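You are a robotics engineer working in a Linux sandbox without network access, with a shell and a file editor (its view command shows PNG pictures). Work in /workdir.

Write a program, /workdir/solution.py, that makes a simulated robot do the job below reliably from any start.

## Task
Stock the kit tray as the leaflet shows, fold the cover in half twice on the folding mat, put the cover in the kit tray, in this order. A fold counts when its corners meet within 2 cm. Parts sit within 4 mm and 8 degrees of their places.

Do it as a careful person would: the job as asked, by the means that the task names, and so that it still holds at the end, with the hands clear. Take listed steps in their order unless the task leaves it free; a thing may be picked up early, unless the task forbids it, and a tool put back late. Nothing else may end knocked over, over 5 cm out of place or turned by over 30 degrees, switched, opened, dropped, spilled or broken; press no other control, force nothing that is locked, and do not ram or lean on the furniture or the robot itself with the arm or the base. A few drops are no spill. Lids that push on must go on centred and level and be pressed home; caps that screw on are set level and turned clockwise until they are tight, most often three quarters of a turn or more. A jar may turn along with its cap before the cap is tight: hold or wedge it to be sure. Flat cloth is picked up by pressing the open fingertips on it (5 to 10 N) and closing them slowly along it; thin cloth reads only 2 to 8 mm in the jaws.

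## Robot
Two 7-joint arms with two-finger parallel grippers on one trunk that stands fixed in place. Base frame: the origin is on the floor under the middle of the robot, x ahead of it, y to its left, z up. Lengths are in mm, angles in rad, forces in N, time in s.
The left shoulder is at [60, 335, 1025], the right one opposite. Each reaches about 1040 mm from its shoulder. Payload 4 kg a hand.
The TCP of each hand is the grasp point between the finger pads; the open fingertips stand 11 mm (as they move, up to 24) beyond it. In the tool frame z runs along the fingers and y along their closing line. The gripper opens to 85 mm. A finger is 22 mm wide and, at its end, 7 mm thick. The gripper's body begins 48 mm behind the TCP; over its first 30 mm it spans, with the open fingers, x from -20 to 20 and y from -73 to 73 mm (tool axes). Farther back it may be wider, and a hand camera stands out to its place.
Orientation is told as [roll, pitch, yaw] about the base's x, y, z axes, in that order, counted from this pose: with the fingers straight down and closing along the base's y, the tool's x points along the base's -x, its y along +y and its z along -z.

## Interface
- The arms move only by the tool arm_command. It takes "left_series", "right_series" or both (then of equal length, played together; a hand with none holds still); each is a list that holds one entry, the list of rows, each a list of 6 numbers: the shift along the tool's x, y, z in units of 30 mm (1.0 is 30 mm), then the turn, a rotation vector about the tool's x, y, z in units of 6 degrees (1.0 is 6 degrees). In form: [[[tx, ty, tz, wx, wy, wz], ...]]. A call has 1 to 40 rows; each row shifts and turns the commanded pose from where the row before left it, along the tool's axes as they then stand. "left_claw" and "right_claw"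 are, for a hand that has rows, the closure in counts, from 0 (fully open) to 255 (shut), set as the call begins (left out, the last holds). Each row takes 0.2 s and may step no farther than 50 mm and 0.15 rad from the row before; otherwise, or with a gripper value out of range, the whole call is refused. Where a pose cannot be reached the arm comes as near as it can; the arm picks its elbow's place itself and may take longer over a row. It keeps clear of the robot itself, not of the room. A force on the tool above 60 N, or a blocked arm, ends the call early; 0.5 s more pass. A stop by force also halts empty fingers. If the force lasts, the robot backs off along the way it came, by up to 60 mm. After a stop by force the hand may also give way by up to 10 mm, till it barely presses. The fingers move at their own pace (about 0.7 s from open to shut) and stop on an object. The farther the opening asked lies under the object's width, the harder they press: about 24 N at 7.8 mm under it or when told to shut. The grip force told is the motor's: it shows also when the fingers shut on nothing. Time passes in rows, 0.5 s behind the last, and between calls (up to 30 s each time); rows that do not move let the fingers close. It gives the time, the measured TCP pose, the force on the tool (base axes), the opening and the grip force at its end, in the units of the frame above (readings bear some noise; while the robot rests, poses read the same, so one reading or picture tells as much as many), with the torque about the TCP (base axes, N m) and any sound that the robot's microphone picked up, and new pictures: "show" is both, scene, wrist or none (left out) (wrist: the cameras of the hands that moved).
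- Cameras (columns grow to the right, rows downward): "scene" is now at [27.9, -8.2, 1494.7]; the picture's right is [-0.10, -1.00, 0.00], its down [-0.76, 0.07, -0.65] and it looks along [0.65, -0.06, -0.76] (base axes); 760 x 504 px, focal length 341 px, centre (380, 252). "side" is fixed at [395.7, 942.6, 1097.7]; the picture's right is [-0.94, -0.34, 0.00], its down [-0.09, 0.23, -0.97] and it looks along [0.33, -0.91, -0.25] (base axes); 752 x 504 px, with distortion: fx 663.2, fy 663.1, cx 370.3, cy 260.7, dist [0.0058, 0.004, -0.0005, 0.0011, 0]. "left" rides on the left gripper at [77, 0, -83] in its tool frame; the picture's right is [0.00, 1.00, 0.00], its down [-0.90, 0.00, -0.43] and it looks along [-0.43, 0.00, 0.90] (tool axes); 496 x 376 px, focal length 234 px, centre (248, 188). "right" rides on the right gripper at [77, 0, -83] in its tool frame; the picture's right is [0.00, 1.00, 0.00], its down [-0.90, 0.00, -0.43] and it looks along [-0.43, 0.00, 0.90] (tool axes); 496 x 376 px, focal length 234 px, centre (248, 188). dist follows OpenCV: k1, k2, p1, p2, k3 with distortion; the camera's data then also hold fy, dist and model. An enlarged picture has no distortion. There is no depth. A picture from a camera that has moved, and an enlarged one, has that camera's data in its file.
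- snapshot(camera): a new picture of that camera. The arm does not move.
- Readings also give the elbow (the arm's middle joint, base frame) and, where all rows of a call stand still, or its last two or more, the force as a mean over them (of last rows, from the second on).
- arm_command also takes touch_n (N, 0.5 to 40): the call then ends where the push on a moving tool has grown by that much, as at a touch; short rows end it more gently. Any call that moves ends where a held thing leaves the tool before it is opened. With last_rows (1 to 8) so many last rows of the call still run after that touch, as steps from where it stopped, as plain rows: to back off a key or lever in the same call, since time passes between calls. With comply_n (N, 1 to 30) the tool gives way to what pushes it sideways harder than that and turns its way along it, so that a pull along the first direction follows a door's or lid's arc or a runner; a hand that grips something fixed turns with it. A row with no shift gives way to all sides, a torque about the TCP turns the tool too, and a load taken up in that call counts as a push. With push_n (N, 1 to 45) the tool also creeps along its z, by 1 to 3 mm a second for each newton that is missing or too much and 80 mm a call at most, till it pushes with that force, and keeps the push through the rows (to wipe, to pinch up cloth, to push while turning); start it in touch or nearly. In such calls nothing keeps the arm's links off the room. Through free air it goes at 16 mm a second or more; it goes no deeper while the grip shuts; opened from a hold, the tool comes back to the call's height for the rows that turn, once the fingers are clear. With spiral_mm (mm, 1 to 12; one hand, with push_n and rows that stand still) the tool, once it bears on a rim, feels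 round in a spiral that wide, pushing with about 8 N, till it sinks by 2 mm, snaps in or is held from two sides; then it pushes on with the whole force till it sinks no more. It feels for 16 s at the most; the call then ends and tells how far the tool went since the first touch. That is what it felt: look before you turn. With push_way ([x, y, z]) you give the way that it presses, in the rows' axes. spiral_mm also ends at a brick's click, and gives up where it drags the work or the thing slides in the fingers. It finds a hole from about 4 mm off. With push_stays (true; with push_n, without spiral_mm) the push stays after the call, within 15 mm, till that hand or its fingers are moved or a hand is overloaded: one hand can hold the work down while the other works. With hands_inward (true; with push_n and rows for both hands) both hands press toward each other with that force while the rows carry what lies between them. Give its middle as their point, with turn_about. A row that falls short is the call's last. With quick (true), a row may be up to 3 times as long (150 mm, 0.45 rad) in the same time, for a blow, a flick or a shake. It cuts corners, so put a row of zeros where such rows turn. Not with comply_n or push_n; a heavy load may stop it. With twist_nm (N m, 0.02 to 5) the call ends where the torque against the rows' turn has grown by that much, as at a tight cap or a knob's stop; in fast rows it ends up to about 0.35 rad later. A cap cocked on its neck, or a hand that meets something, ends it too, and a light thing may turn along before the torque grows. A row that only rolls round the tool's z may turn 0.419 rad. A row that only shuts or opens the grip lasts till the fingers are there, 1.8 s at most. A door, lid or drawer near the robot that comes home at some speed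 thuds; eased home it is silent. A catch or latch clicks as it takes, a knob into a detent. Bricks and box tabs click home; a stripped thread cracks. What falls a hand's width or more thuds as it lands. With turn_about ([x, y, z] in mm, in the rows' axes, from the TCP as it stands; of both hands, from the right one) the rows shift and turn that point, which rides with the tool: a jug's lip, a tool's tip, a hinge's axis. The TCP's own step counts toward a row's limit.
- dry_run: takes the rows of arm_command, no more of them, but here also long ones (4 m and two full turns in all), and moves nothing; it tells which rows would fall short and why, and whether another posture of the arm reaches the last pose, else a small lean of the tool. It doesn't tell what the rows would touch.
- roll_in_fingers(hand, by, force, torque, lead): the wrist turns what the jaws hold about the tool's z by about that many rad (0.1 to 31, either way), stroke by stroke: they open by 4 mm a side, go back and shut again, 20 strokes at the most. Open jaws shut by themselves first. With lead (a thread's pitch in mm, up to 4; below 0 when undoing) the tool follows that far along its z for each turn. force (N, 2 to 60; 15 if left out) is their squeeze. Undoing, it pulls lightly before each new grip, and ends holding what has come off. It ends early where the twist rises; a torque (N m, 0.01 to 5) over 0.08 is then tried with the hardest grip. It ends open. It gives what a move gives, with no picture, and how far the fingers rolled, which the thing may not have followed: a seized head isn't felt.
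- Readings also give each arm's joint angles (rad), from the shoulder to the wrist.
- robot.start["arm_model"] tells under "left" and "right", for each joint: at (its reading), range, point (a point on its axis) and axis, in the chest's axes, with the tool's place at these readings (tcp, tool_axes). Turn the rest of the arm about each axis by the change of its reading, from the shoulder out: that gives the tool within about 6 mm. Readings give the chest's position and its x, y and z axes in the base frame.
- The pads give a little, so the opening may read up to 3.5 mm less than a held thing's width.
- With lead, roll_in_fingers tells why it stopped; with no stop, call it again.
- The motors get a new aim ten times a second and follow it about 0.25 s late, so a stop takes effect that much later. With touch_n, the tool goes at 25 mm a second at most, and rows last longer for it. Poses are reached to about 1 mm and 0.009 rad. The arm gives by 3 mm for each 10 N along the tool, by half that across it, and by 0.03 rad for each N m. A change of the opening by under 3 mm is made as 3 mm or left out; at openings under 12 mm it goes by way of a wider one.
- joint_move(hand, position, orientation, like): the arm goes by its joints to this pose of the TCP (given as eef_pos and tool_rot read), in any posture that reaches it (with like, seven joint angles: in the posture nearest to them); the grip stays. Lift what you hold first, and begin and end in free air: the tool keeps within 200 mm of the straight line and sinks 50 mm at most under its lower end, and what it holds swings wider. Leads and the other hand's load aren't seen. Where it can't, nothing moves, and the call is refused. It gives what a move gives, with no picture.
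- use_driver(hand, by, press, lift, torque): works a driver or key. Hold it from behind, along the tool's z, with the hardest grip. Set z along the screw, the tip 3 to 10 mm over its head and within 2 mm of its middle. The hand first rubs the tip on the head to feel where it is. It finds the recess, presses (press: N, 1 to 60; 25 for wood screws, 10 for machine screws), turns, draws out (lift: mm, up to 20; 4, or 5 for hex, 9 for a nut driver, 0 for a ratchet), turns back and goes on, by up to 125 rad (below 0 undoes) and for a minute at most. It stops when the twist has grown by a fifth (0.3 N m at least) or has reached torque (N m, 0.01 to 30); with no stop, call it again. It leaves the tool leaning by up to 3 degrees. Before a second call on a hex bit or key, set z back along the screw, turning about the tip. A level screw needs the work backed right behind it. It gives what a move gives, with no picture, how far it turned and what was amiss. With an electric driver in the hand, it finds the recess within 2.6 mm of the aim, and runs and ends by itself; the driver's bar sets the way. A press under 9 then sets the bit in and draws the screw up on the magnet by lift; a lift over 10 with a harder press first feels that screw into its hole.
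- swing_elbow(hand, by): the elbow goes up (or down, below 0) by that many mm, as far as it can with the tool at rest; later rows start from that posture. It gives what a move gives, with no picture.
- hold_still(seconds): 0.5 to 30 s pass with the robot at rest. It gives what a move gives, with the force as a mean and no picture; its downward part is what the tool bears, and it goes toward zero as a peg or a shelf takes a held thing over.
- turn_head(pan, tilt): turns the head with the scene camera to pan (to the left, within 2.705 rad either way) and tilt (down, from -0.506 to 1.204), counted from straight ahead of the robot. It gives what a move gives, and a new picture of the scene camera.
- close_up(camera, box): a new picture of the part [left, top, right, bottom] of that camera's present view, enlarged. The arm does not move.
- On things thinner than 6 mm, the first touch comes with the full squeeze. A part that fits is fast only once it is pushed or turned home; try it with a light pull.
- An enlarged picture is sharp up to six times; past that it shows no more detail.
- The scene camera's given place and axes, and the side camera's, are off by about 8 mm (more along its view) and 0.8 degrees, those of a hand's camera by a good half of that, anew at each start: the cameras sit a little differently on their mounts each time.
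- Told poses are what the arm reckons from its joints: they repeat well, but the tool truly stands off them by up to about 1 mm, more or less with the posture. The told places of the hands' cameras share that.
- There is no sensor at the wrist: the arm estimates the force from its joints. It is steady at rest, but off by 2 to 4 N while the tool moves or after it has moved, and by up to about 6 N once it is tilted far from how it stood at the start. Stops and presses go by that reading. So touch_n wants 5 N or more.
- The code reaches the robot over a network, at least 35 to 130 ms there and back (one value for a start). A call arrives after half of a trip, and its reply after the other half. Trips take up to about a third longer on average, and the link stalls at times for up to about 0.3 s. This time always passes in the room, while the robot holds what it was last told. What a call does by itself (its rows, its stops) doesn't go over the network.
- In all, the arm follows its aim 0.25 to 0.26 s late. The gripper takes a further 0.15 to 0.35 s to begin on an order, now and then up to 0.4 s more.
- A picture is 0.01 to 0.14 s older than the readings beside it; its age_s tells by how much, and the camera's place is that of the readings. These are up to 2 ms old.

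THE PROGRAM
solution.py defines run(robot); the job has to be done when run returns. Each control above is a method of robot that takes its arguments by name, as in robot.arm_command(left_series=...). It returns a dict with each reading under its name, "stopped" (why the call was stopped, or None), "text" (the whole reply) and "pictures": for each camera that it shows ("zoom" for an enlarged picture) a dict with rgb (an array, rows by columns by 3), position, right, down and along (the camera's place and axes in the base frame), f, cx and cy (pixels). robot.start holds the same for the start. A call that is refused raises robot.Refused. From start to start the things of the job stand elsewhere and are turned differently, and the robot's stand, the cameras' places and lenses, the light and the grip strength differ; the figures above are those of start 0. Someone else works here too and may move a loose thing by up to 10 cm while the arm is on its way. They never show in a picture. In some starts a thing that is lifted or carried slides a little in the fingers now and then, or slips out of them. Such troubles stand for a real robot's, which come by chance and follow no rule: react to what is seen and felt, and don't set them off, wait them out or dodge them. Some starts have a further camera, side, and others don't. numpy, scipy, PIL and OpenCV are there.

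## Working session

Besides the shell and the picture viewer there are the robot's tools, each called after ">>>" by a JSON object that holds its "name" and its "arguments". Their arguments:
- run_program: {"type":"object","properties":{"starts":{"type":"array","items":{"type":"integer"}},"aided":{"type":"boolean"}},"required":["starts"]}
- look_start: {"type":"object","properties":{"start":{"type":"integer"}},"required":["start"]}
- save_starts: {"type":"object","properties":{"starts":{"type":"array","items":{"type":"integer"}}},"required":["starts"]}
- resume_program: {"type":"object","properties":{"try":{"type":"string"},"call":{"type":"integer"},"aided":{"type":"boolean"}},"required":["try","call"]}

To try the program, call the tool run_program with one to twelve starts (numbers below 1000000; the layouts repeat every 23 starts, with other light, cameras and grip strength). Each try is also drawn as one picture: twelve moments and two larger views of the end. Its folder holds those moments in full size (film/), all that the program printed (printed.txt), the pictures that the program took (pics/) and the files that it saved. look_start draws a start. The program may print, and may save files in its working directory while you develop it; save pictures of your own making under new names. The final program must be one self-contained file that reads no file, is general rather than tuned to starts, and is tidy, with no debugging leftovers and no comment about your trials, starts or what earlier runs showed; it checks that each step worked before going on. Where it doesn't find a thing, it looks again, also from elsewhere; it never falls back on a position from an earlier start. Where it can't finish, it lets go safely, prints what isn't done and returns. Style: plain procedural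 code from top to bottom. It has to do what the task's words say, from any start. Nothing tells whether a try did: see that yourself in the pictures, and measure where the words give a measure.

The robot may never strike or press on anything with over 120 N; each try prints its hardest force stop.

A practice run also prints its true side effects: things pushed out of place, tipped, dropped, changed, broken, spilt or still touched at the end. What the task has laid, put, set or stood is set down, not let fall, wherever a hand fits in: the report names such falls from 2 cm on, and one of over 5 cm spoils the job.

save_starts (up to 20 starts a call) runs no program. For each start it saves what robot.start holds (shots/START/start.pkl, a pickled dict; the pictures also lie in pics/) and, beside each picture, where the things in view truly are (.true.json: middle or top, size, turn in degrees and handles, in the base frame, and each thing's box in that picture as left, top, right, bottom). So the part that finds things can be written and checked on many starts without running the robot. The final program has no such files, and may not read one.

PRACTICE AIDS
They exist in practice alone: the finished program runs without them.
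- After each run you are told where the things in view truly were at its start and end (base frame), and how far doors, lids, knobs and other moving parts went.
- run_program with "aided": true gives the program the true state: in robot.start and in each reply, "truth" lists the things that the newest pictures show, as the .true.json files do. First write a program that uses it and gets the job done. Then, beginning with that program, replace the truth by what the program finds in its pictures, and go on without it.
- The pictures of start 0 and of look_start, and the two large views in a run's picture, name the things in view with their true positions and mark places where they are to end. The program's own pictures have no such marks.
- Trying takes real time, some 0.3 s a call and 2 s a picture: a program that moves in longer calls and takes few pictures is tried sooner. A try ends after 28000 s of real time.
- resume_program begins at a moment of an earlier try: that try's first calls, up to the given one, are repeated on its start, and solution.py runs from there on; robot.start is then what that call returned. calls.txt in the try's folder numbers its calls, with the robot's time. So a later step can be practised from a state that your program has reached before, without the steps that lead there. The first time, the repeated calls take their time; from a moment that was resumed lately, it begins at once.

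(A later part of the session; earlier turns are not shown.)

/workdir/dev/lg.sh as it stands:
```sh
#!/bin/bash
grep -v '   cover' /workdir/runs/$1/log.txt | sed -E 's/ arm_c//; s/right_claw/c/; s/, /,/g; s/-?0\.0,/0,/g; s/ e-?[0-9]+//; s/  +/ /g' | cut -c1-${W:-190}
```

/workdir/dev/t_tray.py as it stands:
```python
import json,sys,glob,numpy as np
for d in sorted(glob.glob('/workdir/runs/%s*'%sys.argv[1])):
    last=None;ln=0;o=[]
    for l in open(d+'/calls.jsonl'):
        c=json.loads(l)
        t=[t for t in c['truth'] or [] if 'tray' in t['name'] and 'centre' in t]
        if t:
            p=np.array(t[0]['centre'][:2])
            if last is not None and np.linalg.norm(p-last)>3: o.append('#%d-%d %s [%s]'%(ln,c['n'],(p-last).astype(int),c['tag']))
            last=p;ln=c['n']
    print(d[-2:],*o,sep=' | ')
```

```bash
cd /workdir; cat dev/cloth.py
```

```text
def mat_top():
    return room["table"] + MAT_TOP


def is_cover(rgb):
    return (tint(rgb, 0, 2) > 0.2) & (tint(rgb, 1, 2) > 0.14) & (abs(tint(rgb, 0, 1) - 0.09) < 0.19)


def cover_outline(picture, low, high):
    """The cover's outline on the mat's level, anticlockwise with a point every 2 mm, or None."""
    grid = lattice(low, high, 1.0)
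    yellow = np.uint8(is_cover(cv2.blur(plan_view(picture, grid, mat_top() + 1.5), (3, 3))))
    contours = cv2.findContours(cv2.morphologyEx(yellow, cv2.MORPH_OPEN, np.ones((3, 3))), cv2.RETR_EXTERNAL, cv2.CHAIN_APPROX_NONE)[0]
    contour = max(contours, key=cv2.contourArea, default=None)
    if contour is None or cv2.contourArea(contour) < 1500:
        return None
    points = grid[contour[:, 0, 1], contour[:, 0, 0]]
    points = sum(np.roll(points, shift, axis=0) for shift in range(-2, 3)) / 5
    points = points[::1 if cv2.contourArea(np.float32(points), oriented=True) > 0 else -1]
    run = np.r_[0, np.cumsum(np.linalg.norm(np.diff(points, axis=0), axis=1))]
    return np.column_stack([np.interp(np.arange(0, run[-1], 2.0), run, values) for values in points.T])


def area(outline):
    return cv2.contourArea(np.float32(outline))


def cross(a, b):
    return a[..., 0] * b[..., 1] - a[..., 1] * b[..., 0]


def tips_of(outline):
    """The outline's pointed places: where they are, their two legs, and how far they are from a crisp right angle."""
    angles, tips = 0, []
    for span in (20, 10):
        back, ahead = np.roll(outline, span, axis=0) - outline, np.roll(outline, -span, axis=0) - outline
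        angles = angles + np.arctan2(cross(ahead, back), (ahead * back).sum(1)) % (2 * np.pi) / 2
    for index in np.flatnonzero((angles < 2.45) & (angles == minimum_filter1d(angles, 25, mode="wrap"))):
        legs, middles, bend = [], [], 0.0
        for side in (-1, 1):
            points = outline[(index + side * np.arange(4, 26)) % len(outline)]
            way, across = np.linalg.svd(points - points.mean(0))[2]
            legs.append(way * np.sign(way @ (points[-1] - points[0])))
            middles.append(points.mean(0))
            bend += np.std(points @ across)
        apex = middles[0] + legs[0] * cross(middles[1] - middles[0], legs[1]) / (cross(legs[0], legs[1]) + 1e-9)
        blunt = norm(apex - outline[index])
        flaw = bend / 3 + max(blunt - 2, 0) / 8 + abs(np.arccos(legs[0] @ legs[1]) - np.pi / 2) / 0.5
        tips.append(dict(place=apex if blunt < 5 else outline[index], legs=legs, flaw=min(flaw, 3),
                         outward=-unit(unit(back[index]) + unit(ahead[index]))))
    return tips


def view_cover(robot):
    """The cover's outline as the scene camera shows it, looking wider if it is not wholly on the mat."""
    for spare in (40, 250):
        low, high = room["mat"][:2] - MAT_SIZE / 2 - spare, room["mat"][:2] + MAT_SIZE / 2 + spare + 30
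        picture = zoom_on(robot, "scene", room["scene"], at_level([low, high, (low[0], high[1]), (high[0], low[1])], mat_top()))
        outline = cover_outline(picture, low, high)
        if outline is not None and (spare > 40 or (outline.min(0) > low + 3).all() and (outline.max(0) < high - 4).all()):
            return outline
    raise RuntimeError("the cover was not found")


def park(robot):
    """Take both hands out of the scene camera's view, and unwind a wrist that has flipped over."""
    arrived = move(robot, {hand: parked(hand) for hand in HANDS}, grip={hand: PINCH for hand in HANDS})
    for hand in HANDS:
        if now[hand + "_joint angles"][5] < 0 or not arrived:
            note(robot.joint_move(hand=hand, position=parked(hand)[:3].tolist(), orientation=[0, 0, np.pi], like=EASY_JOINTS))
            now[hand + "_yaw"] = home_yaw(hand)


def see_cover(robot):
    park(robot)
    return view_cover(robot)


def corners_of(outline):
    """Near right, far right, far left and near left corner of the four straight sides that fit the outline best."""
    centre, _, degrees = cv2.minAreaRect(np.float32(outline))
    local = base_to_local(np.r_[centre, wrap(np.radians(degrees), np.pi / 2)], outline)
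    ends, lines = [np.argmax(local @ way) for way in ((-1, -1), (1, -1), (1, 1), (-1, 1))], []
    for first, last in zip(ends, np.roll(ends, -1)):
        points = outline[(first + np.int32(np.linspace(0.12, 0.88, 40) * ((last - first) % len(outline)))) % len(outline)]
        lines.append(cv2.fitLine(np.float32(points), cv2.DIST_L1, 0, 0.01, 0.01).reshape(2, 2))
    return np.array([point + way * cross(other - point, along) / (cross(way, along) + 1e-9)
                     for (way, point), (along, other) in zip(lines, np.roll(lines, 1, axis=0))], float)


def sides_of(corners):
    """Lengths of the right, far, left and near side."""
    return np.linalg.norm(np.roll(corners, -1, axis=0) - corners, axis=1)


def raggedness(outline, corners):
    """How far the outline strays from the four-sided figure at most."""
    strays = [abs(cv2.pointPolygonTest(np.float32(corners), point.tolist(), True)) for point in outline[::2]]
    return max(max(strays), np.linalg.norm(corners[:, None] - outline, axis=-1).min(1).max() * 0.7)


def pinch_pose(hand, spot, closing):
    """The pose that stands both open fingertips on the mat around the spot, or None."""
    pose = reaching(hand, at_level(spot, mat_top() + 80), yaw_for(hand, closing), heading(closing + np.pi / 2), most=0.8, tip=tip_length(PINCH))
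    if pose is None:
        return None
    return shifted(pose, *unit(pose[4:]) * min(30 * norm(pose[4:]), 6), 11 * np.sin(norm(pose[4:])) - 80)


def plan_pinch(hand, place, outward, closing=None):
    """The best way to pinch a tip or an edge, with the jaws closing as nearly as may be along the given bearing."""
    plan = dict(place=place, outward=outward, cost=np.inf, pose=None)
    closing = bearing(outward) if closing is None else closing
    for change in sorted(0.2 * np.arange(-8, 9), key=abs):
        way, off = closing + change, wrap(closing + change - bearing(outward))
        if abs(off) > 1.25 or abs(change) > plan["cost"]:
            continue
        spot = place - 9 * heading(way) + 14 * np.clip(off / 0.7, -1, 1) * heading(way + np.pi / 2)
        pose = pinch_pose(hand, spot, way)
        if pose is not None and abs(change) + 1.5 * norm(pose[4:]) < plan["cost"]:
            plan.update(cost=abs(change) + 1.5 * norm(pose[4:]), pose=pose)
    if outside(room["mat"], MAT_SIZE, place) > 0 and place[0] < room["mat"][0] - MAT_SIZE[0] / 2:
        plan["cost"] += 3
    return plan


def arms_gap(plans):
    """How far the nearer hand stays to its own side of the other arm, seen from above."""
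    wrists = {hand: plan["pose"][:3] - WRIST_TO_TCP * axes(plan["pose"])[:, 2] for hand, plan in plans.items()}
    near, far = sorted(HANDS, key=lambda hand: wrists[hand][0])
    return cross(unit((wrists[far] - SHOULDER[far])[:2]), wrists[near] - SHOULDER[far]) * (1 if near == "left" else -1)


def cover_patch(picture, grid):
    """Which points of the grid show the largest piece of the cover, leaving out its dim reflections."""
    view = plan_view(picture, grid, mat_top() + 2)
    yellow = is_cover(view)
    if yellow.any():
        yellow &= view[..., 1] > 0.45 * np.percentile(view[yellow, 1], 75)
    count, labels, stats, _ = cv2.connectedComponentsWithStats(cv2.morphologyEx(np.uint8(yellow), cv2.MORPH_OPEN, np.ones((3, 3))))
    return labels == 1 + np.argmax(stats[1:, 4]) if count > 1 else labels > 0


def edge_near(picture, place, outward):
    """The cover's outermost point near the place, or None if the cover does not end there."""
    grid = lattice(place - 42, place + 42.5, 1.0)
    points = grid[cover_patch(picture, grid) & (np.linalg.norm(grid - place, axis=-1) < 42)] - place
    if len(points) < 50:
        return None
    best = points[np.argmax(points @ outward - 0.3 * abs(cross(points, outward)))]
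    return place + best if norm(best) < 36 else None


def grips_cloth(hand):
    return 0.7 < opening(hand) < 20


def pressing(hand, force):
    return dict(push_n=float(force + np.clip(now[hand + "_force"][2], -2, 4)), push_way=(measured(hand)[1].T @ -UP).tolist())


def press_and_close(robot, hand, force=8):
    press = pressing(hand, force)
    stay(robot, [hand], 7, **press)
    stay(robot, [hand], 4, grip={hand: 0}, **press)
    return opening(hand) > 1.2


def pinch_once(robot, hand, plan, attempt):
    found = edge_near(snap(robot, hand), plan["place"], plan["outward"])
    LOG('edge', hand, plan["place"], found)
    if found is None:
        return None
    pose = shifted(plan["pose"], *(found - plan["place"] - 7 * attempt * plan["outward"]))
    if not move(robot, {hand: [shifted(pose, z=30), shifted(pose, z=6)]}):
        return None
    return press_and_close(robot, hand, 8 + attempt)


def pinch(robot, plans):
    """Look at each spot from close by, press the open fingertips on it and close them. True if each hand holds."""
    if any(plan["pose"] is None for plan in plans.values()):
        return False
    if not move(robot, {hand: shifted(plan["pose"], z=90) for hand, plan in plans.items()}, rest=2,
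                grip={hand: PINCH for hand in plans}):
        return False
    for hand, plan in plans.items():
        for attempt in range(3):
            holds = pinch_once(robot, hand, plan, attempt)
            if holds:
                break
            if holds is None or attempt == 2:
                return False
            move(robot, {hand: shifted(here(hand), z=6)}, rest=2, grip={hand: PINCH})
            move(robot, {hand: shifted(plan["pose"], z=90)}, rest=2)
    return True


def held_at(hand, place, height, yaw):
    """The pose that holds the pinched cloth this high over the mat."""
    return reaching(hand, at_level(place, mat_top() + height), yaw, tip=tip_length(0))


def pinch_point(hand):
    place, tool = measured(hand)
    return place + tip_length(0) * tool[:, 2]


def carry_cloth(robot, routes, **options):
    """Move the pinches along (x, y, height, yaw) routes; True if that worked and the cloth is still held."""
    goals = {hand: [held_at(hand, point[:2], *point[2:]) for point in route] for hand, route in routes.items()}
    if any(pose is None for poses in goals.values() for pose in poses):
        LOG('no reach', routes)
        return False
    return move(robot, goals, **options) and all(grips_cloth(hand) for hand in routes)


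def lay_down(robot, places, stroke, height):
    """Lower the pinches to their places, let go, and stroke the ends that were held flat."""
    def skimming(hand, place):
        pose = held_at(hand, place, 15, here(hand)[3])
        return shifted(pose, z=mat_top() + height - hand_points(pose, 24)[:, 2].min())

    if not (move(robot, {hand: skimming(hand, place) for hand, place in places.items()}, step=10) and all(map(grips_cloth, places))):
        return False
    LOG('laid', [pinch_point(hand) for hand in places])
    stay(robot, places, 3, grip={hand: 24 for hand in places})
    move(robot, {hand: skimming(hand, place + stroke) for hand, place in places.items()}, step=10)
    move(robot, {hand: held_at(hand, place + stroke, 90, here(hand)[3]) for hand, place in places.items()})
    return True


def give_up_hold(robot):
    """Bring down whatever the hands still hold of the cover, over the mat, and let go."""
    holding = list(filter(grips_cloth, HANDS))
    for hand in sorted(HANDS, key=lambda name: (name in holding, name == "left")):
        point, yaw = pinch_point(hand), here(hand)[3]
        if holding and hand == holding[0] and (point[2] > mat_top() + 80 or outside(room["mat"], MAT_SIZE, point) > 40):
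            x, y = room["mat"][:2] - vec(50, 30)
            carry_cloth(robot, {hand: [(*point[:2], 350, yaw), (x, y - 60, 480, yaw), (x, y - 60, 400, yaw), (x, y + 60, 30, yaw)]})
        stay(robot, [hand], 3, grip={hand: PINCH})
        carry_cloth(robot, {hand: [(*pinch_point(hand)[:2], max(120, pinch_point(hand)[2] - mat_top()), yaw)]})
        move(robot, {hand: parked(hand)})


def trail_out(robot, outline):
    """Hang the cover from the left hand and trail it over the mat; its last tip is a corner, which the right hand takes."""
    middle = outline.mean(0)
    tips = tips_of(outline) + [dict(place=point, outward=unit(point - middle), flaw=4) for point in outline[::40]]
    plans = [plan_pinch("left", tip["place"], tip["outward"]) for tip in tips]
    costs = [plan["cost"] + tip["flaw"] + 1.5 * max(tip["outward"] @ unit(middle), 0) * (tip["flaw"] > 1) for plan, tip in zip(plans, tips)]
    if not pinch(robot, {"left": plans[np.argmin(costs + 1.5 * CHANCE.random(len(costs)))]}):
        return False
    x, y = room["mat"][0] - 60, min(room["mat"][1] - 220, 10)
    if not carry_cloth(robot, {"left": [(*pinch_point("left")[:2], 150, here("left")[3]), (x, y + 40, 560, np.pi)]}, rest=4):
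        return False
    route = [(x, y + dy, height, np.pi) for dy, height in ((-10, 520), (130, 400), (340, 200), (500, 70))]
    if not carry_cloth(robot, {"left": route}, step=35):
        return False
    outline, held = view_cover(robot), pinch_point("left")[:2]
    end = outline[np.argmax(np.linalg.norm(outline - held, axis=1))]
    tips = [tip for tip in tips_of(outline) if norm(tip["place"] - held) > norm(end - held) - 20]
    tip = min(tips, key=lambda tip: tip["flaw"], default=dict(place=end, outward=unit(end - held)))
    return pinch(robot, {"right": plan_pinch("right", tip["place"], tip["outward"])})


def edge_doubt(first, second, last):
    """How unlike the two ends of a long edge these tips look, given the two places that were held last."""
    line, span = second["place"] - first["place"], norm(last[0] - last[1]) if last else 0
    known = [any(norm(tip["place"] - point) < 60 for point in last) for tip in (first, second)]
    flaws = [tip["flaw"] + min(3 * min(norm(leg - way) for leg in tip["legs"]), 2)
             for tip, way in ((first, unit(line)), (second, -unit(line)))]
    fit = (abs(norm(line) - COVER_SIZE + 6) / 20 + (3.2 if span < 340 and last else 1.8, 0)).min()
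    if span > 465 and any(known):
        fit, flaws = np.clip((span / 2 + 30 - abs(line[1])) / 12, 0, 5), [first["flaw"], second["flaw"]]
    if all(known) or line[1] > 100 or not 300 < norm(line) < 470:
        return np.inf
    return fit + sum(min(flaw, 1.5) if was else flaw for flaw, was in zip(flaws, known))


def take_edge(robot, outline, last):
    """Pinch the two tips that look most like the ends of one edge, but not the two that were held last."""
    tips, best = tips_of(outline), (8.5, None)
    options = [(edge_doubt(first, second, last), first, second) for first in tips for second in tips]
    for cost, first, second in sorted(options, key=lambda option: option[0])[:6]:
        plans, across = {}, bearing(second["place"] - first["place"]) + np.pi / 2
        for hand, tip in zip(HANDS, (first, second)):
            off = np.clip(wrap(across - bearing(tip["outward"]), np.pi), -0.9, 0.9)
            plans[hand] = plan_pinch(hand, tip["place"], tip["outward"], bearing(tip["outward"]) + off)
            cost += plans[hand]["cost"] / 2
        if cost < best[0] and arms_gap(plans) > 165:
            best = cost, plans
    LOG('tips', [(np.int32(t["place"]).tolist(), round(float(t["flaw"]), 1)) for t in tips], 'best', round(best[0], 1), [p["place"] for p in (best[1] or {}).values()])
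    return best[1] is not None and pinch(robot, best[1])


def lay_out(robot, square):
    """Draw the cover taut between the hands and drag it up over the table's near edge onto the mat.

    Held by a short side, it is laid askew, so that a long side can be taken next.
    """
    points = {hand: pinch_point(hand)[:2] for hand in HANDS}
    line = points["left"] - points["right"]
    yaws = {hand: here(hand)[3] + wrap(np.pi / 2 - bearing(line)) for hand in HANDS}
    yaws = {hand: yaw + square * wrap(np.pi / 2 - yaw, np.pi) for hand, yaw in yaws.items()}
    yaws = {hand: home_yaw(hand) + np.clip(yaw - home_yaw(hand), -2.2, 2.2) for hand, yaw in yaws.items()}
    lane = vec(room["edge"] + 19, min(room["mat"][1] - 30, 215), 0)

    def abreast(width, *points):
        return {hand: [(*local_to_base(lane, (x, side * width / 2)), height, yaws[hand] + lane[2]) for x, height in points]
                for hand, side in zip(HANDS, (1, -1))}

    routes = {hand: [(*points[hand] - side * 10 * unit(line), 110, here(hand)[3])] + route
              for (hand, route), side in zip(abreast(max(norm(line) - 25, 200), (60, 420)).items(), (1, -1))}
    if not carry_cloth(robot, routes, rest=2):
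        return None
    carry_cloth(robot, abreast(535, (60, 420)), step=3, touch_n=5)
    width = norm(pinch_point("left") - pinch_point("right")) - P.get('ease', 12)
    LOG('width', width)
    if not all(map(grips_cloth, HANDS)):
        return None
    front, far = -110, 338
    if 280 < width < 340:
        lane, front, far = vec(room["edge"] + 72, min(room["mat"][1] + 140, 290), -0.35), -205, 401
    elif width > 430:
        lane[1] += 25
    places = {hand: vec(*route[0][:2]) for hand, route in abreast(width, (far, 0)).items()}
    carry_cloth(robot, abreast(width, (front, 420), (front, 110), (far - 130, 60), (far - 25, 28)), step=35)
    return list(places.values()) if all(map(grips_cloth, HANDS)) and lay_down(robot, places, 36 * heading(lane[2]), 5) else None


def lies_flat(outline):
    corners = corners_of(outline)
    excess = sides_of(corners).reshape(2, 2) - COVER_SIZE
    LOG('quad', corners.astype(int).tolist(), excess.ravel(), 'ragged %.1f' % raggedness(outline, corners))
    return (raggedness(outline, corners) < 20 and -18 < excess.min() and excess.max() < 28
            and corners[:, 0].min() > room["edge"] and abs(bearing(corners[1] - corners[0])) < 0.2)


def spread_cover(robot):
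    """Open the cover until it lies flat on the mat, with a long side toward the robot; gives its corners."""
    last, streak = None, 0
    for attempt in range(9):
        TAG('spread', attempt)
        outline = see_cover(robot)
        if lies_flat(outline):
            return corners_of(outline)
        if area(outline) > 0.35 * COVER_SIZE.prod() and streak < 5 and take_edge(robot, outline, last or []):
            last, streak = lay_out(robot, True), streak + 1
        elif not any(map(grips_cloth, HANDS)) and trail_out(robot, outline):
            last, streak = lay_out(robot, False), 0
        else:
            last = None
        if last is None:
            give_up_hold(robot)
    raise RuntimeError("the cover could not be spread out")
```

```bash
cd /workdir; cat dev/fold.py
```

```text
def lip_pose(x, y, z, jaws):
    """The right hand pointing at the table's edge, with the end of its lower pad at this height over the table."""
    pose = vec(x, y, room["table"] + z, -np.pi / 2, CLAMP_LEAN, 0)
    pose[:3] += jaws / 2 * vec(np.cos(CLAMP_LEAN), 0, np.sin(CLAMP_LEAN)) - tip_length(jaws) * axes(pose)[:, 2]
    return pose


def come_to_edge(robot, x, y):
    route = [lip_pose(x - 20, max(y - 150, -30), 120, CLAMP), lip_pose(x - 10, y, 20, CLAMP), lip_pose(x, y, -26, CLAMP)]
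    return move(robot, {"right": route}, grip={"right": CLAMP}, rest=1)


def feel_edge(robot):
    """Find the table's near edge by touch."""
    near, y = room["mat"][0] - MAT_SIZE[0] / 2, max(room["mat"][1] - 100, 90)
    if not come_to_edge(robot, near - 60, y) or move(robot, {"right": lip_pose(near + 10, y, -26, CLAMP)}, step=4, touch_n=5):
        raise RuntimeError("the table's edge was not found")
    room["edge"] = here("right")[0] - lip_pose(0, y, -26, CLAMP)[0]
    LOG('C edge', room["edge"])
    move(robot, {"right": [lip_pose(near - 70, y, -26, CLAMP), lip_pose(near - 80, y - 50, 120, CLAMP), parked("right")]})


def ends_along(picture, place, way, reach):
    """Where the cover begins and ends on the line through the place, counted along its bearing."""
    grid = lattice((-reach, -8), (reach + 0.1, 8.1), 0.5)
    run = grid[is_cover(plan_view(picture, local_to_base(np.r_[place, way], grid), mat_top() + 2)).mean(1) > 0.5, 0, 0]
    LOG('C along', place, round(way, 2), run[[0, -1]] if len(run) else None)
    return run[[0, -1]] if len(run) else vec(0, 0)


def middle_along(picture, place, way, length):
    first, last = ends_along(picture, place, way, length / 2 + 45)
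    return (first + last) / 2 if abs(last - first - length) < 25 else None


def pinch_flat(robot, hand, pose):
    """Pinch up the top layer with both fingertips on the cloth."""
    for force in (8, 10):
        if not move(robot, {hand: [shifted(pose, z=30), shifted(pose, z=8)]}, grip={hand: PINCH}):
            return False
        if press_and_close(robot, hand, force):
            return True
        move(robot, {hand: shifted(here(hand), z=6)}, rest=2, grip={hand: PINCH})
    return False


def first_fold(robot, corners):
    """Lift the cover by the middles of its sides, so that it hangs in halves, and draw it up over the table's edge."""
    depth = COVER_SIZE[0]
    across, ahead = unit(corners[2:].mean(0) - corners[:2].mean(0)), bearing(corners[1:3].mean(0) - corners[[0, 3]].mean(0))
    spots = {"left": corners[2:].mean(0) - 22 * across, "right": corners[:2].mean(0) + 22 * across}
    poses = {hand: pinch_pose(hand, spot, ahead) for hand, spot in spots.items()}
    if any(pose is None for pose in poses.values()):
        return False
    move(robot, {hand: shifted(pose, z=depth / 2 - 15) for hand, pose in poses.items()}, rest=2, grip={hand: PINCH for hand in HANDS})
    for hand, side in zip(HANDS, (1, -1)):
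        off = middle_along(snap(robot, hand), spots[hand] - 14 * side * across, ahead, depth)
        if off is None:
            return False
        poses[hand][:2] += (off - 2) * heading(ahead)
    if not all(pinch_flat(robot, hand, pose) for hand, pose in poses.items()):
        return False
    points, yaws = {hand: pinch_point(hand)[:2] for hand in HANDS}, {hand: here(hand)[3] for hand in HANDS}
    width, high, end = norm(points["left"] - points["right"]), depth / 2 + 35, depth / 2 - 31

    def abreast(*route):
        return {hand: [(room["edge"] + x, room["mat"][1] + side * width / 2, height, yaws[hand] - ahead) for x, height in route]
                for hand, side in zip(HANDS, (1, -1))}

    if not (carry_cloth(robot, {hand: [(*points[hand], height, yaws[hand]) for height in (100, high)] for hand in HANDS}, step=20)
            and carry_cloth(robot, abreast((-51, high), (-51, 110)), step=25)
            and carry_cloth(robot, abreast((39, 60), (end - 21, 24), (end, 12)), step=20)):
        return False
    stay(robot, HANDS, 3, grip={hand: 30 for hand in HANDS})
    carry_cloth(robot, abreast((end, 100)))
    return True


def clamp_overhang(robot, y):
    """Take both layers where they stand out over the table's edge: one finger under them, one over them."""
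    x = room["edge"] - 2
    if not (come_to_edge(robot, x - 30, y)
            and move(robot, {"right": [lip_pose(x + dx, y, z, CLAMP) for dx, z in ((0, -26), (0, 9), (5, 11))]}, step=8)):
        return False
    for jaws in (40, 26, 13, 0):
        move(robot, {"right": lip_pose(x + 5, y, 11, jaws)}, grip={"right": jaws}, rest=1)
    stay(robot, ["right"], 1)
    return opening("right") > 1.6


def second_fold(robot, corners):
    """Lift the strip by the middles of its long sides, draw it up over the table's edge and steer its fold toward the tray."""
    length, along = COVER_SIZE[1], bearing(corners[2:].mean(0) - corners[:2].mean(0))
    near, far = vec(room["edge"] + 15, corners[[0, 3], 1].mean()), corners[1:3].mean(0) - vec(26, 0)
    if not move(robot, {"left": shifted(pinch_pose("left", far, along), z=length / 2 - 20)}, rest=2, grip={"left": PINCH}):
        return False
    picture = snap(robot, "left")
    offs = [middle_along(picture, place, along, length) for place in (near, far)]
    crease = ends_along(picture, far, 0, 60)[1]
    if None in offs or abs(crease - 26) > 20:
        return False
    far += (crease - 26, offs[1] + 2.7)
    if not (clamp_overhang(robot, near[1] + offs[0] - 0.5) and pinch_flat(robot, "left", pinch_pose("left", far, along))):
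        return False
    left, right, yaw = pinch_point("left"), pinch_point("right"), here("left")[3]
    (x, y, _), half, quarter = (left + right) / 2, (left - right)[0] / 2, np.pi / 2

    def carry(*route, step=15):
        goals = {"left": [], "right": []}
        for x, y, height, way, roll in route:
            goals["left"].append(held_at("left", vec(x, y) + half * heading(way), height, yaw + way))
            pose = np.r_[vec(x, y) - half * heading(way), mat_top() + height + 2, way - quarter - roll, 1.25 * heading(way)]
            goals["right"].append(shifted(pose, *-tip_length(0) * axes(pose)[:, 2]))
        return all(pose is not None for pose in goals["left"]) and move(robot, goals, step=step) and all(map(grips_cloth, HANDS))

    edge, lane, high, roll = room["edge"], min(room["mat"][1] + 90, 290), length / 2 + 14, 1.45
    goal = room["tray"][0] + 9 - 0.3 * max(room["mat"][1] - 170, 0)
    bend = [(goal - 110 + 110 * np.sin(way), lane - 110 + 110 * np.cos(way), 14, quarter - way, roll) for way in np.linspace(0, quarter, 7)]
    if not (carry((x, y, 20, 0, 0), (x + 30, y, 120, 0, 0), (x + 40, y, high, 0, 0), step=20)
            and carry((x + 20, lane, high, quarter / 3, 0), (x - 30, lane, high, quarter * 2 / 3, 0), (edge - 52, lane, high, quarter, 0),
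                      (edge - 52, lane, 70, quarter, 0), step=25)
            and carry((edge + 23, lane, 35, quarter, roll / 2), (edge + 83, lane, 16, quarter, roll), bend[0])
            and carry(*bend[1:])
            and carry((goal, room["mat"][1] - 218, 14, 0, roll))):
        return False
    stay(robot, HANDS, 3, grip={"left": 30, "right": 14})
    poses = {hand: here(hand) for hand in HANDS}
    move(robot, {"left": [shifted(poses["left"], z=25), shifted(poses["left"], z=100)],
                 "right": [shifted(poses["right"], x=-30, z=10), shifted(poses["right"], x=-60, z=100)]}, step=12)
    return True


def packet_frame(corners):
    """The frame at the packet's loose corners: x along its open side, away from the robot, and y away from the last fold."""
    return np.r_[corners[3], bearing(corners[2:].mean(0) - corners[:2].mean(0)) - np.pi / 2]


def pin_top(robot, frame):
    """Stand the left hand's shut fingertips on the packet near its loose corners, with the camera beyond them."""
    pose = held_at("left", local_to_base(frame, (30, -46)), 16, 1.5 * np.pi + frame[2])
    if pose is None or not move(robot, {"left": [shifted(pose, z=70), shifted(pose, z=12)]}, grip={"left": 0}):
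        return False
    room["press"] = dict(pressing("left", 6), push_stays=True)
    stay(robot, ["left"], 8, **room["press"])
    return True


def slide_top(robot, frame, distance):
    """Draw the top layer this far away from the last fold with the pressed fingertips."""
    start, count = here("left"), int(abs(distance) / 4) + 1
    path = [shifted(start, *min(row / count, 1) * distance * heading(frame[2] + np.pi / 2)) for row in range(1, count + 3)]
    note(robot.arm_command(left_series=[rows_along(start, path)], **room["press"]))


def tidy_packet(robot, corners):
    """The outer layer may have slack in the fold: stroke it out until it shows beyond the others, then back into line."""
    def extent():
        grid = lattice((0, -45), (32, 45), 0.5)
        return grid[cover_patch(snap(robot, "left"), local_to_base(frame, grid)), 1].max(initial=-45)

    frame = packet_frame(corners)
    if pin_top(robot, frame):
        first = extent(); DELTA('pinned')
        for stroke in range(5):
            slide_top(robot, frame, 7.5)
            gain = extent() - first; DELTA('stroke %d gain %.1f' % (stroke, gain))
            if gain > 2.5:
                break
        slide_top(robot, frame, -gain - 5.5 if gain > 2.5 else -30)
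    carry_cloth(robot, {"left": [(*pinch_point("left")[:2], 120, here("left")[3])]}, step=20); DELTA('tidy')


def pinch_fold(robot, corners, inset):
    """Pinch along the middle of the last fold, which gathers all layers, while the left hand pins the loose corners."""
    frame, fold = packet_frame(corners), vec(corners[:, 0].mean(), corners[:2, 1].mean())
    inward = heading(frame[2] + np.pi / 2)
    poses = [pinch_pose("right", fold + inset * inward, frame[2] - change) for change in np.arange(0, 0.8, 0.05)]
    pose = next((pose for pose in poses if pose is not None and norm(pose[4:]) < 0.55), None)
    if pose is None or not move(robot, {"right": shifted(pose, z=90)}, rest=2, grip={"right": PINCH}):
        return False
    pose = shifted(pose, *inward * ends_along(snap(robot, "right"), fold, bearing(inward), 40)[0])
    pinned = outside(room["mat"], MAT_SIZE, fold) < 0 and pin_top(robot, frame)
    move(robot, {"right": shifted(pose, z=40)})
    move(robot, {"right": shifted(pose, z=10)}, step=5, touch_n=7)
    holds = press_and_close(robot, "right"); DELTA('pinched')
    if pinned:
        slide_top(robot, frame, 7 * holds)
        carry_cloth(robot, {"left": [(*pinch_point("left")[:2], 120, here("left")[3])]}, step=20); DELTA('unpinned')
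    return holds


def draw_into_bay(robot):
    """Draw the packet, held low by its fold, over the rim into the tray's large bay."""
    rim, start = TRAY_SIZE[1] / 2, here("right")
    x, y = base_to_local(room["tray"], pinch_point("right"))
    stations = [(0.25, rim + 65, 34), (0.2, rim + 35, 42), (0.1, rim - 30, 42), (0, rim - 110, 25), (0, -62, 16), (0, -82, 14)]
    route = [(*local_to_base(room["tray"], (BAY - 4 + over * (BAY - 4 - x), along)), height, start[3])
             for over, along, height in stations if along < max(y - 25, -70)]
    if move(robot, {"right": shifted(start, z=12)}, step=8):
        DELTA('lifted'); carry_cloth(robot, {"right": route}, step=15); DELTA('in')


def see_packet(robot):
    """The cover's outline anywhere between the mat and the tray, seen from the right hand, or None."""
    move(robot, {"right": over_tray(-90, 100, 330, -np.pi, 0.3)}, rest=2, grip={"right": 85})
    picture = snap(robot, "right")
    cv2.fillConvexPoly(picture["rgb"], pixel_hull(picture, known_parts()[0][1] + solid("spool", (-2, 0))), (0, 0, 0)) if room["stocked"] else 0
    return cover_outline(picture, room["tray"][:2] - 220, room["mat"][:2] + MAT_SIZE / 2)


def is_rectangle(outline, size):
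    corners = corners_of(outline)
    excess = sides_of(corners).reshape(2, 2) - size
    LOG('C quad', corners.astype(int).tolist(), excess.ravel(), 'ragged %.1f' % raggedness(outline, corners))
    return raggedness(outline, corners) < 35 and np.abs(excess).max() < 30


def stow_cover(robot, corners):
    """Bring the packet into the tray. True once it lies there; False if it has come apart and is back on the mat."""
    bay = np.r_[local_to_base(room["tray"], (BAY, 0)), room["tray"][2]]
    for attempt in range(6):
        TAG('stow', attempt)
        if pinch_fold(robot, corners, 9 + 3 * (attempt % 3)):
            draw_into_bay(robot)
        stay(robot, ["right"], 3, grip={"right": 26 if grips_cloth("right") else PINCH})
        rise(robot, 150)
        outline = see_packet(robot); DELTA('end'); C(robot, 'end', 'none')
        if outline is None:
            break
        LOG('C bay', outside(bay, BAY_SIZE, outline).max())
        corners = corners_of(outline)
        if not is_rectangle(outline, COVER_SIZE / 2):
            return False
        if outside(bay, BAY_SIZE, outline).max() < 6:
            return True
    raise RuntimeError("the folded cover could not be put into the tray")


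def fold_cover(robot):
    """Spread the cover and fold it twice; gives the packet's corners, or None."""
    corners = spread_cover(robot)
    C(robot, 'flat'); MARK()
    TAG('fold 1')
    if not first_fold(robot, corners):
        return None
    outline = see_cover(robot); C(robot, 'strip')
    if not is_rectangle(outline, COVER_SIZE / (2, 1)):
        return None
    TAG('fold 2')
    if not second_fold(robot, corners_of(outline)):
        return None
    outline = see_cover(robot); C(robot, 'packet')
    if not is_rectangle(outline, COVER_SIZE / 2):
        return None
    TAG('tidy')
    tidy_packet(robot, corners_of(outline))
    outline = see_cover(robot); C(robot, 'tidy')
    return corners_of(outline) if is_rectangle(outline, COVER_SIZE / 2) else None
```

```bash
cd /workdir; cat dev/sl.sh; python dev/t_tray.py 047; python dev/t_fold.py 047
```

```text
#!/bin/bash
sed -E 's/ arm_c//; s/, /,/g; s/-?0\.0,/0,/g; s/\.0([],])/\1/g; s/ e-?[0-9]+//g; s/  +/ /g; s/(left|right)_claw/c/g' /workdir/runs/$1/log.txt | grep -v -e " close " -e ^ROOM -e "stops so far" | cut -c1-${W:-130}
63
64 | #166-177 [  36 -152] [reel -36.0 0.0 1]
65 | #152-159 [  32 -111] [reel -36.0 25.0 0]
66 | #31-42 [-3 -7] [spool 108.0 0.0 0] | #139-146 [-16 -33] [reel -36.0 25.0 0]
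67 | #290-300 [-7  1] [reel -36.0 25.0 2]
68 | #113-120 [-16 -40] [reel -36.0 0.0 0] | #437-448 [8 1] [reel -36.0 25.0 7]
69
70 | #175-182 [-1  6] [reel -36.0 0.0 1]
71
85

047/63 n3 flat 0,2,-1 5,5,0 -5,-12,7 0,4,7 | strip R 2,-1,-1 L 13,-13,-3 | pac 1,-2,2 2,-9,3 -10,-20,14 gap 26 | end -1,-3,1 1,-6,3 -4,-7,18 gap 19
047/64 n2 flat 4,7,11 1,1,5 -2,-8,13 -2,0,0 | strip R 4,-12,-19 L 11,-3,-7 | pac 9,15,4 5,12,4 2,10,5 gap 17 | end 4,17,3 1,13,3 21,1,11 gap 24
047/66 n4 flat 8,11,7 0,-1,11 -4,-8,13 -3,-1,0 | strip R -4,-25,-13 L 11,-5,-12 | pac 9,16,5 4,10,4 1,8,8 gap 19 | end 7,16,5 6,14,6 1,-2,6 gap 19
047/67 n6 flat 3,-3,2 -7,5,14 1,-2,12 1,0,-3 | strip R 14,4,5 L 7,4,0
047/67 n4 flat 5,0,-2 -4,2,13 -2,-4,14 1,2,-3 | strip R 15,7,-35 L 19,7,4
047/68 n3 flat 1,-1,1 -1,1,14 -4,-1,14 3,1,0 | strip R 12,4,-16 L 6,6,-2 | pac 29,-2,3 -8,-4,-2 -15,-23,-3 gap 49 | end 32,9,3 -5,5,0 18,-23,8 gap 37
047/69 n2 flat -2,-5,0 -5,16,20 4,-6,2 3,-3,5 | strip R 6,5,-4 L 1,4,-14 | pac 3,-2,4 -7,-7,10 -14,-30,11 gap 34 | end 0,11,4 -9,10,9 -16,-23,9 gap 37
047/70 n6 flat 9,9,10 0,4,7 -8,-15,16 -1,2,0 | strip R -26,-3,-30 L 3,5,1 | pac -15,0,0 -14,-4,2 -29,-25,0 gap 38 | end -12,3,0 -12,2,2 -27,-18,1 gap 32
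047/71 n4 flat 3,0,0 -5,6,16 -1,-5,13 2,0,0 | strip R 8,5,-1 L 7,5,-4 | pac -3,-9,5 -7,-6,7 -15,-25,0 gap 29 | end -4,-2,4 -8,7,7 -16,-17,0 gap 26
047/85 n3 flat 8,1,0 -4,1,14 -3,-5,16 0,1,0 | strip R 6,-4,-16 L 4,1,-1 | pac -2,2,2 -11,-2,-2 -14,-11,-4 gap 18 | end -3,2,2 -12,0,-1 -13,-6,-1 gap 14
```

```bash
cd /workdir; awk '/^#16[0-9] /,/^#178 /' runs/047_start64/log.txt | cut -c1-230 | head -60
```

```text
#161 219.8 arm_c 4 |r [638.2, -145.7, 794.3] r[0.0, 0.0, -2.36] F[-1.3, -1.2, 0.4] w68.4 e-190
spot [ 637.76 -145.89    0.  ]
#163 221.3 arm_c 3 touch_n=8 |r [637.4, -145.9, 772.4] r[0.0, -0.0, -2.36] F[-1.4, 0.3, -0.6] w68.4 e-188
#164 223.1 arm_c 4 right_claw=255 |r [637.4, -145.7, 772.8] r[-0.0, 0.0, -2.36] F[-1.8, 0.0, -1.7] w51.9 e-188
      inhand [-1.2   0.68 19.8 ] [637.0, -147.0, 753.0] tilt 0
#166  close camera=right box=[193, 213, 296, 287]
      inhand [-1.2   0.68 19.8 ] [637.0, -147.0, 753.0] tilt 0
hold [0.12 0.39 5.39] level [0.64 1.64 5.38] scale 1.000 squeeze 1.000 [6.25 6.24]
#167 226.1 arm_c 11 |r [656.4, -347.2, 833.1] r[0.0, 0.0, -2.43] F[-3.9, 2.8, 2.5] w51.9 e-302
#168 227.6 arm_c 2 right_claw=72 |r [660.2, -383.3, 830.3] r[-0.0, -0.0, -2.44] F[-4.8, 3.1, 0.9] w62.1 e-323
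      inhand [-21.01  25.25  22.04] [657.0, -380.0, 811.0] tilt 4
#169 229.6 arm_c 3 right_claw=255 |r [660.4, -383.6, 832.7] r[-0.0, -0.0, -2.45] F[-4.9, 3.7, 4.0] w52.5 e-323
      inhand [-0.53  0.5  19.3 ] [660.0, -384.0, 811.0] tilt 5
C DROP ('reel', 2)
#170 230.6 arm_c 2 |r [660.4, -383.6, 832.7] r[-0.0, -0.0, -2.45] F[-4.9, 3.7, 4.0] w52.5 e-323
      inhand [-0.52  0.14 21.7 ] [660.0, -384.0, 811.0] tilt 5
#171 234.0 arm_c 13 |r [554.5, -329.9, 787.4] r[0.0, 0.0, -2.62] F[-1.6, -1.1, 1.7] w52.5 e-283
#172 235.9 arm_c 8 touch_n=6 |r [554.4, -327.8, 773.4] r[0.01, 0.0, -2.62] F[-2.9, -0.6, -0.6] w51.6 e-281
   ! stopped in row 7 (right hand): the force on the tool changed by as much as was asked; the commanded pose now lies on the row's line, as far along as the tool got
      inhand [ 0.88 -0.71 34.4 ] [555.0, -329.0, 753.0] tilt 0
#173 237.5 arm_c 3 right_claw=81 |r [554.8, -327.6, 774.2] r[0.0, -0.0, -2.62] F[-3.2, -2.7, 1.0] w57.6 e-283
      inhand [-0.13  1.08 21.41] [555.0, -329.0, 752.0] tilt 0
#174 238.8 arm_c 3 |r [554.3, -328.7, 882.7] r[0.0, 0.0, -2.62] F[-0.9, -0.7, -0.8] w57.6 e-287
#175 239.8 arm_c 2 |r [553.7, -328.8, 891.7] r[0.0, 0.0, -2.62] F[-0.9, -0.2, -1.1] w57.6 e-288
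#176 242.2 arm_c 9 right_claw=0 |r [504.5, -496.7, 993.0] r[0.0, 0.3, -3.14] F[-2.0, -0.7, -1.1] w85.2 e-344
#178 244.0 arm_c 6 right_claw=0 |r [505.2, -348.0, 992.4] r[0.0, 0.3, -3.14] F[-1.1, -0.5, 0.8] w85.2 e-312
```

```bash
cd /workdir; for s in "65 15[2-9]" "66 1(39|4[0-6])" "68 1(1[3-9]|20)"; do set -- $s; echo == $1; W=120 dev/sl.sh 047_start$1 | grep -E "^#$2 " | head -5; done; echo; W=140 dev/sl.sh 047_start66 | grep -E -A1 "^#(3[1-9]|4[0-2]) " | head -40
```

```text
== 65
#153 197.6 11 |r [657.2,-334.7,832.9] r[0,0,-2.31] F[-0.8,2.4,2.4] w51.8
#154 198.8 3 c=73 |r [662.2,-383.6,829.9] r[0,0,-2.3] F[0.2,-0.2,-0.2] w60.8
#155 200.6 3 c=255 |r [663.1,-384.8,833.5] r[0,0,-2.3] F[0.6,0.3,4.9] w0.0
#156 201.5 2 |r [663.1,-384.8,833.5] r[0,0,-2.3] F[0.6,0.1,4.9] w0.0
#157 202.4 3 |r [662,-384.8,886.1] r[0,0,-2.3] F[0.7,0,1] w0.0
== 66
#140 184.6 11 |r [661.3,-234.4,831.3] r[0,0,-2.32] F[0,-0.4,-0.2] w51.6
#141 185.8 3 c=73 |r [659.1,-293.7,833.4] r[0,0,-2.32] F[0.1,-0.3,-0.2] w60.3
#142 188.3 3 c=255 |r [659.3,-294.1,833.4] r[0,0,-2.32] F[-0.3,-0.1,-0.8] w0.0
#143 189.5 2 |r [659.3,-294.1,833.4] r[0,0,-2.32] F[-0.1,-0.3,-0.8] w0.0
#144 190.6 3 |r [658.7,-294.1,891.5] r[0,0,-2.32] F[-0.2,-1.1,-1.8] w0.0
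== 68
#114 155.2 8 |r [664.2,-221.7,830.3] r[-0.01,0.01,-2.41] F[1,0.6,-0.7] w49.7
#115 157.0 6 c=79 |r [659.6,-332.4,830.4] r[0,0,-2.44] F[-1.4,-0.1,0.7] w58.8
#116 159.2 3 c=255 |r [659.5,-332.9,829.9] r[0.01,0,-2.44] F[-0.3,0.1,0.3] w0.0
#117 160.2 2 |r [659.5,-332.9,829.9] r[0.01,0,-2.44] F[-0.2,-0.1,0.3] w0.0
#118 161.4 3 |r [660.2,-332.6,891.6] r[0.01,-0.01,-2.44] F[0.2,0.5,-2.1] w0.0

#32 40.9 2 |r [660.6,-138.9,856.6] r[0,0,-2.3] F[1.2,0.6,-1.3] w36.0
 inhand [-0.41 -0.4 31.9 ] [660,-140,826] tilt 0
#33 43.9 12 touch_n=7 |r [659.2,-139.7,812.3] r[-0.01,0,-2.3] F[0,-0.9,0.7] w36.0
 ! stopped in row 12 (right hand): the force on the tool changed by as much as was asked; the commanded pose now lies on the row's line,as f
#34 61.1 3 push_n=10 spiral_mm=5 |r [656.6,-148.9,812.7] r[0,0.01,-2.27] F[4.9,2.8,6.7] w36.0
 ! the right tool went since the first touch: [-2.5,-9.2,0.2]
--
#35 62.0 2 |r [656.4,-148.9,812.7] r[0,0.01,-2.27] F[4.6,2.6,6.8] w36.0
 inhand [-0.32 0.26 35.7 ] [657,-149,777] tilt 1
#36 65.0 11 |r [548.4,-170.5,815.2] r[-0.01,-0.01,-2.1] F[0.9,0.2,-1.5] w36.0
#37 66.5 7 touch_n=6 |r [550.1,-168.9,808.2] r[-0.01,-0.01,-2.1] F[0.8,-0.5,-0.3] w36.0
 ! stopped in row 4 (right hand): the force on the tool changed by as much as was asked; the commanded pose now lies on the row's line,as fa
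--
#38 68.0 3 c=128 |r [550.1,-168.9,808.2] r[-0.01,-0.01,-2.1] F[1.1,-0.1,-0.7] w42.3
 inhand [ 0.11 0.21 35.2 ] [550,-169,773] tilt 0
#39 69.2 3 |r [550.5,-169.1,881.3] r[0,0,-2.09] F[0.7,-2.1,0.1] w42.3
#40 70.2 2 |r [549.9,-168.9,891.1] r[-0.01,-0.01,-2.1] F[1,-1,-0.1] w42.3
#41 73.3 13 c=0 |r [503.8,-397.3,1042.2] r[0,0.31,-3.14] F[0.2,-1.1,-1.6] w85.3
#43 75.2 6 c=0 |r [504.3,-247.6,1041.7] r[0,0.3,-3.14] F[0.3,-1.2,-2.1] w85.3
```

```bash
cd /workdir; W=150 dev/sl.sh 047_start66 | sed -n '/^== spool 108.0 0.0 0/,/^#36 /p' | head -50; for s in 63 64 65 66 67 68 69 70 71 85; do echo -n "$s: "; grep -E "^seated" runs/047_start$s/log.txt | sed -E 's/seated \[ *//; s/ +/ /g' | awk '{printf "%s ", $3}'; echo; done
```

```text
== spool 108.0 0.0 0
plan ('spool',array([ 570.,-406., 0.])) [-2.36 0. 37. 55. ]
#17 27.3 11 c=0 |r [694.6,-284,900.7] r[0,0.3,-2.29] F[1.7,0,-2.4] w85.3
tray [ 777.31 -246.24 0. ] [ 778.8 -247.09 0. ]
#19 29.6 8 c=90 |r [569.6,-405.6,870.9] r[0,0,-2.36] F[-0.1,-0.3,-1.5] w55.1
spot [ 569.75 -407.5 0. ]
#21 30.7 swing hand=right by=300 |r [569.6,-405.4,870.9] r[0,0,-2.36] F[-0.1,-0.9,-1.7] w55.1
 ! right hand out of reach,approached as far as the arm can: row 1
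#22 31.9 3 |r [569.8,-407.3,838] r[0,0,-2.36] F[0.1,-0.1,-0.6] w55.1
spot [ 569.63 -407.68 0. ]
#24 34.0 4 touch_n=8 |r [569.5,-407.6,800.1] r[0,0,-2.36] F[0.3,-0.4,-0.1] w55.1
#25 35.8 4 c=255 |r [569.5,-407.7,800.1] r[0,0,-2.36] F[0.2,-0.1,0] w36.5
 inhand [-0.62 -0.14 27.1 ] [569,-408,773] tilt 0
 inhand [-0.62 -0.14 27.1 ] [569,-408,773] tilt 0
hold [ 0.12 0.08 -7.3 ] level [ 0.52 0.24 -7.3 ] scale 1.000 squeeze 1.000 [6.27 6.35]
#28 39.7 15 |r [660.5,-139.9,857.9] r[0,0,-2.3] F[1.1,0.7,-1.5] w36.0
 inhand [-1.15 0.27 30.9 ] [660,-141,827] tilt 0
 inhand [-1.15 0.27 30.9 ] [660,-141,827] tilt 0
hold [ 0.52 0.24 -7.3 ] level [ 3.6 0.36 -7.3 ] scale 1.048 squeeze 0.992 [5.98 6.02]
 inhand [-1.15 0.27 30.9 ] [660,-141,827] tilt 0
rim 14 0.04606375108627958
#32 40.9 2 |r [660.6,-138.9,856.6] r[0,0,-2.3] F[1.2,0.6,-1.3] w36.0
 inhand [-0.41 -0.4 31.9 ] [660,-140,826] tilt 0
#33 43.9 12 touch_n=7 |r [659.2,-139.7,812.3] r[-0.01,0,-2.3] F[0,-0.9,0.7] w36.0
 ! stopped in row 12 (right hand): the force on the tool changed by as much as was asked; the commanded pose now lies on the row's line,as far along a
#34 61.1 3 push_n=10 spiral_mm=5 |r [656.6,-148.9,812.7] r[0,0.01,-2.27] F[4.9,2.8,6.7] w36.0
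 ! the right tool went since the first touch: [-2.5,-9.2,0.2]
 inhand [-8.26 4.87 35.29] [657,-149,777] tilt 1
seated [-3.52 -9.55 5.45 0.03 0.01 0.01]
#35 62.0 2 |r [656.4,-148.9,812.7] r[0,0.01,-2.27] F[4.6,2.6,6.8] w36.0
 inhand [-0.32 0.26 35.7 ] [657,-149,777] tilt 1
#36 65.0 11 |r [548.4,-170.5,815.2] r[-0.01,-0.01,-2.1] F[0.9,0.2,-1.5] w36.0
63: -0.1 -0. -0.3 
64: 4.4 0.1 -0. 0.5 
65: -0. -0. -0.1 0.3 0.27 
66: 5.45 -0.1 -0.1 0.41 0.3 -6.4 1.11 
67: -0.2 0.3 0.2 0.4 0.1 0.59 
68: 0.01 0.4 -0.2 0.31 
69: -0. 0.1 -0.3 0.5 -0.1 -0.45 
70: 0.3 -0.1 49. 50. 49.9 48.9 49.3 49. 49.6 48.9 
71: -0.2 0.11 0.09 0.09 0.3 -0.28 
85: -0.1 0. 48.4 46.9 48.1 46.5 47.2 47.51 47. 46.6 
```

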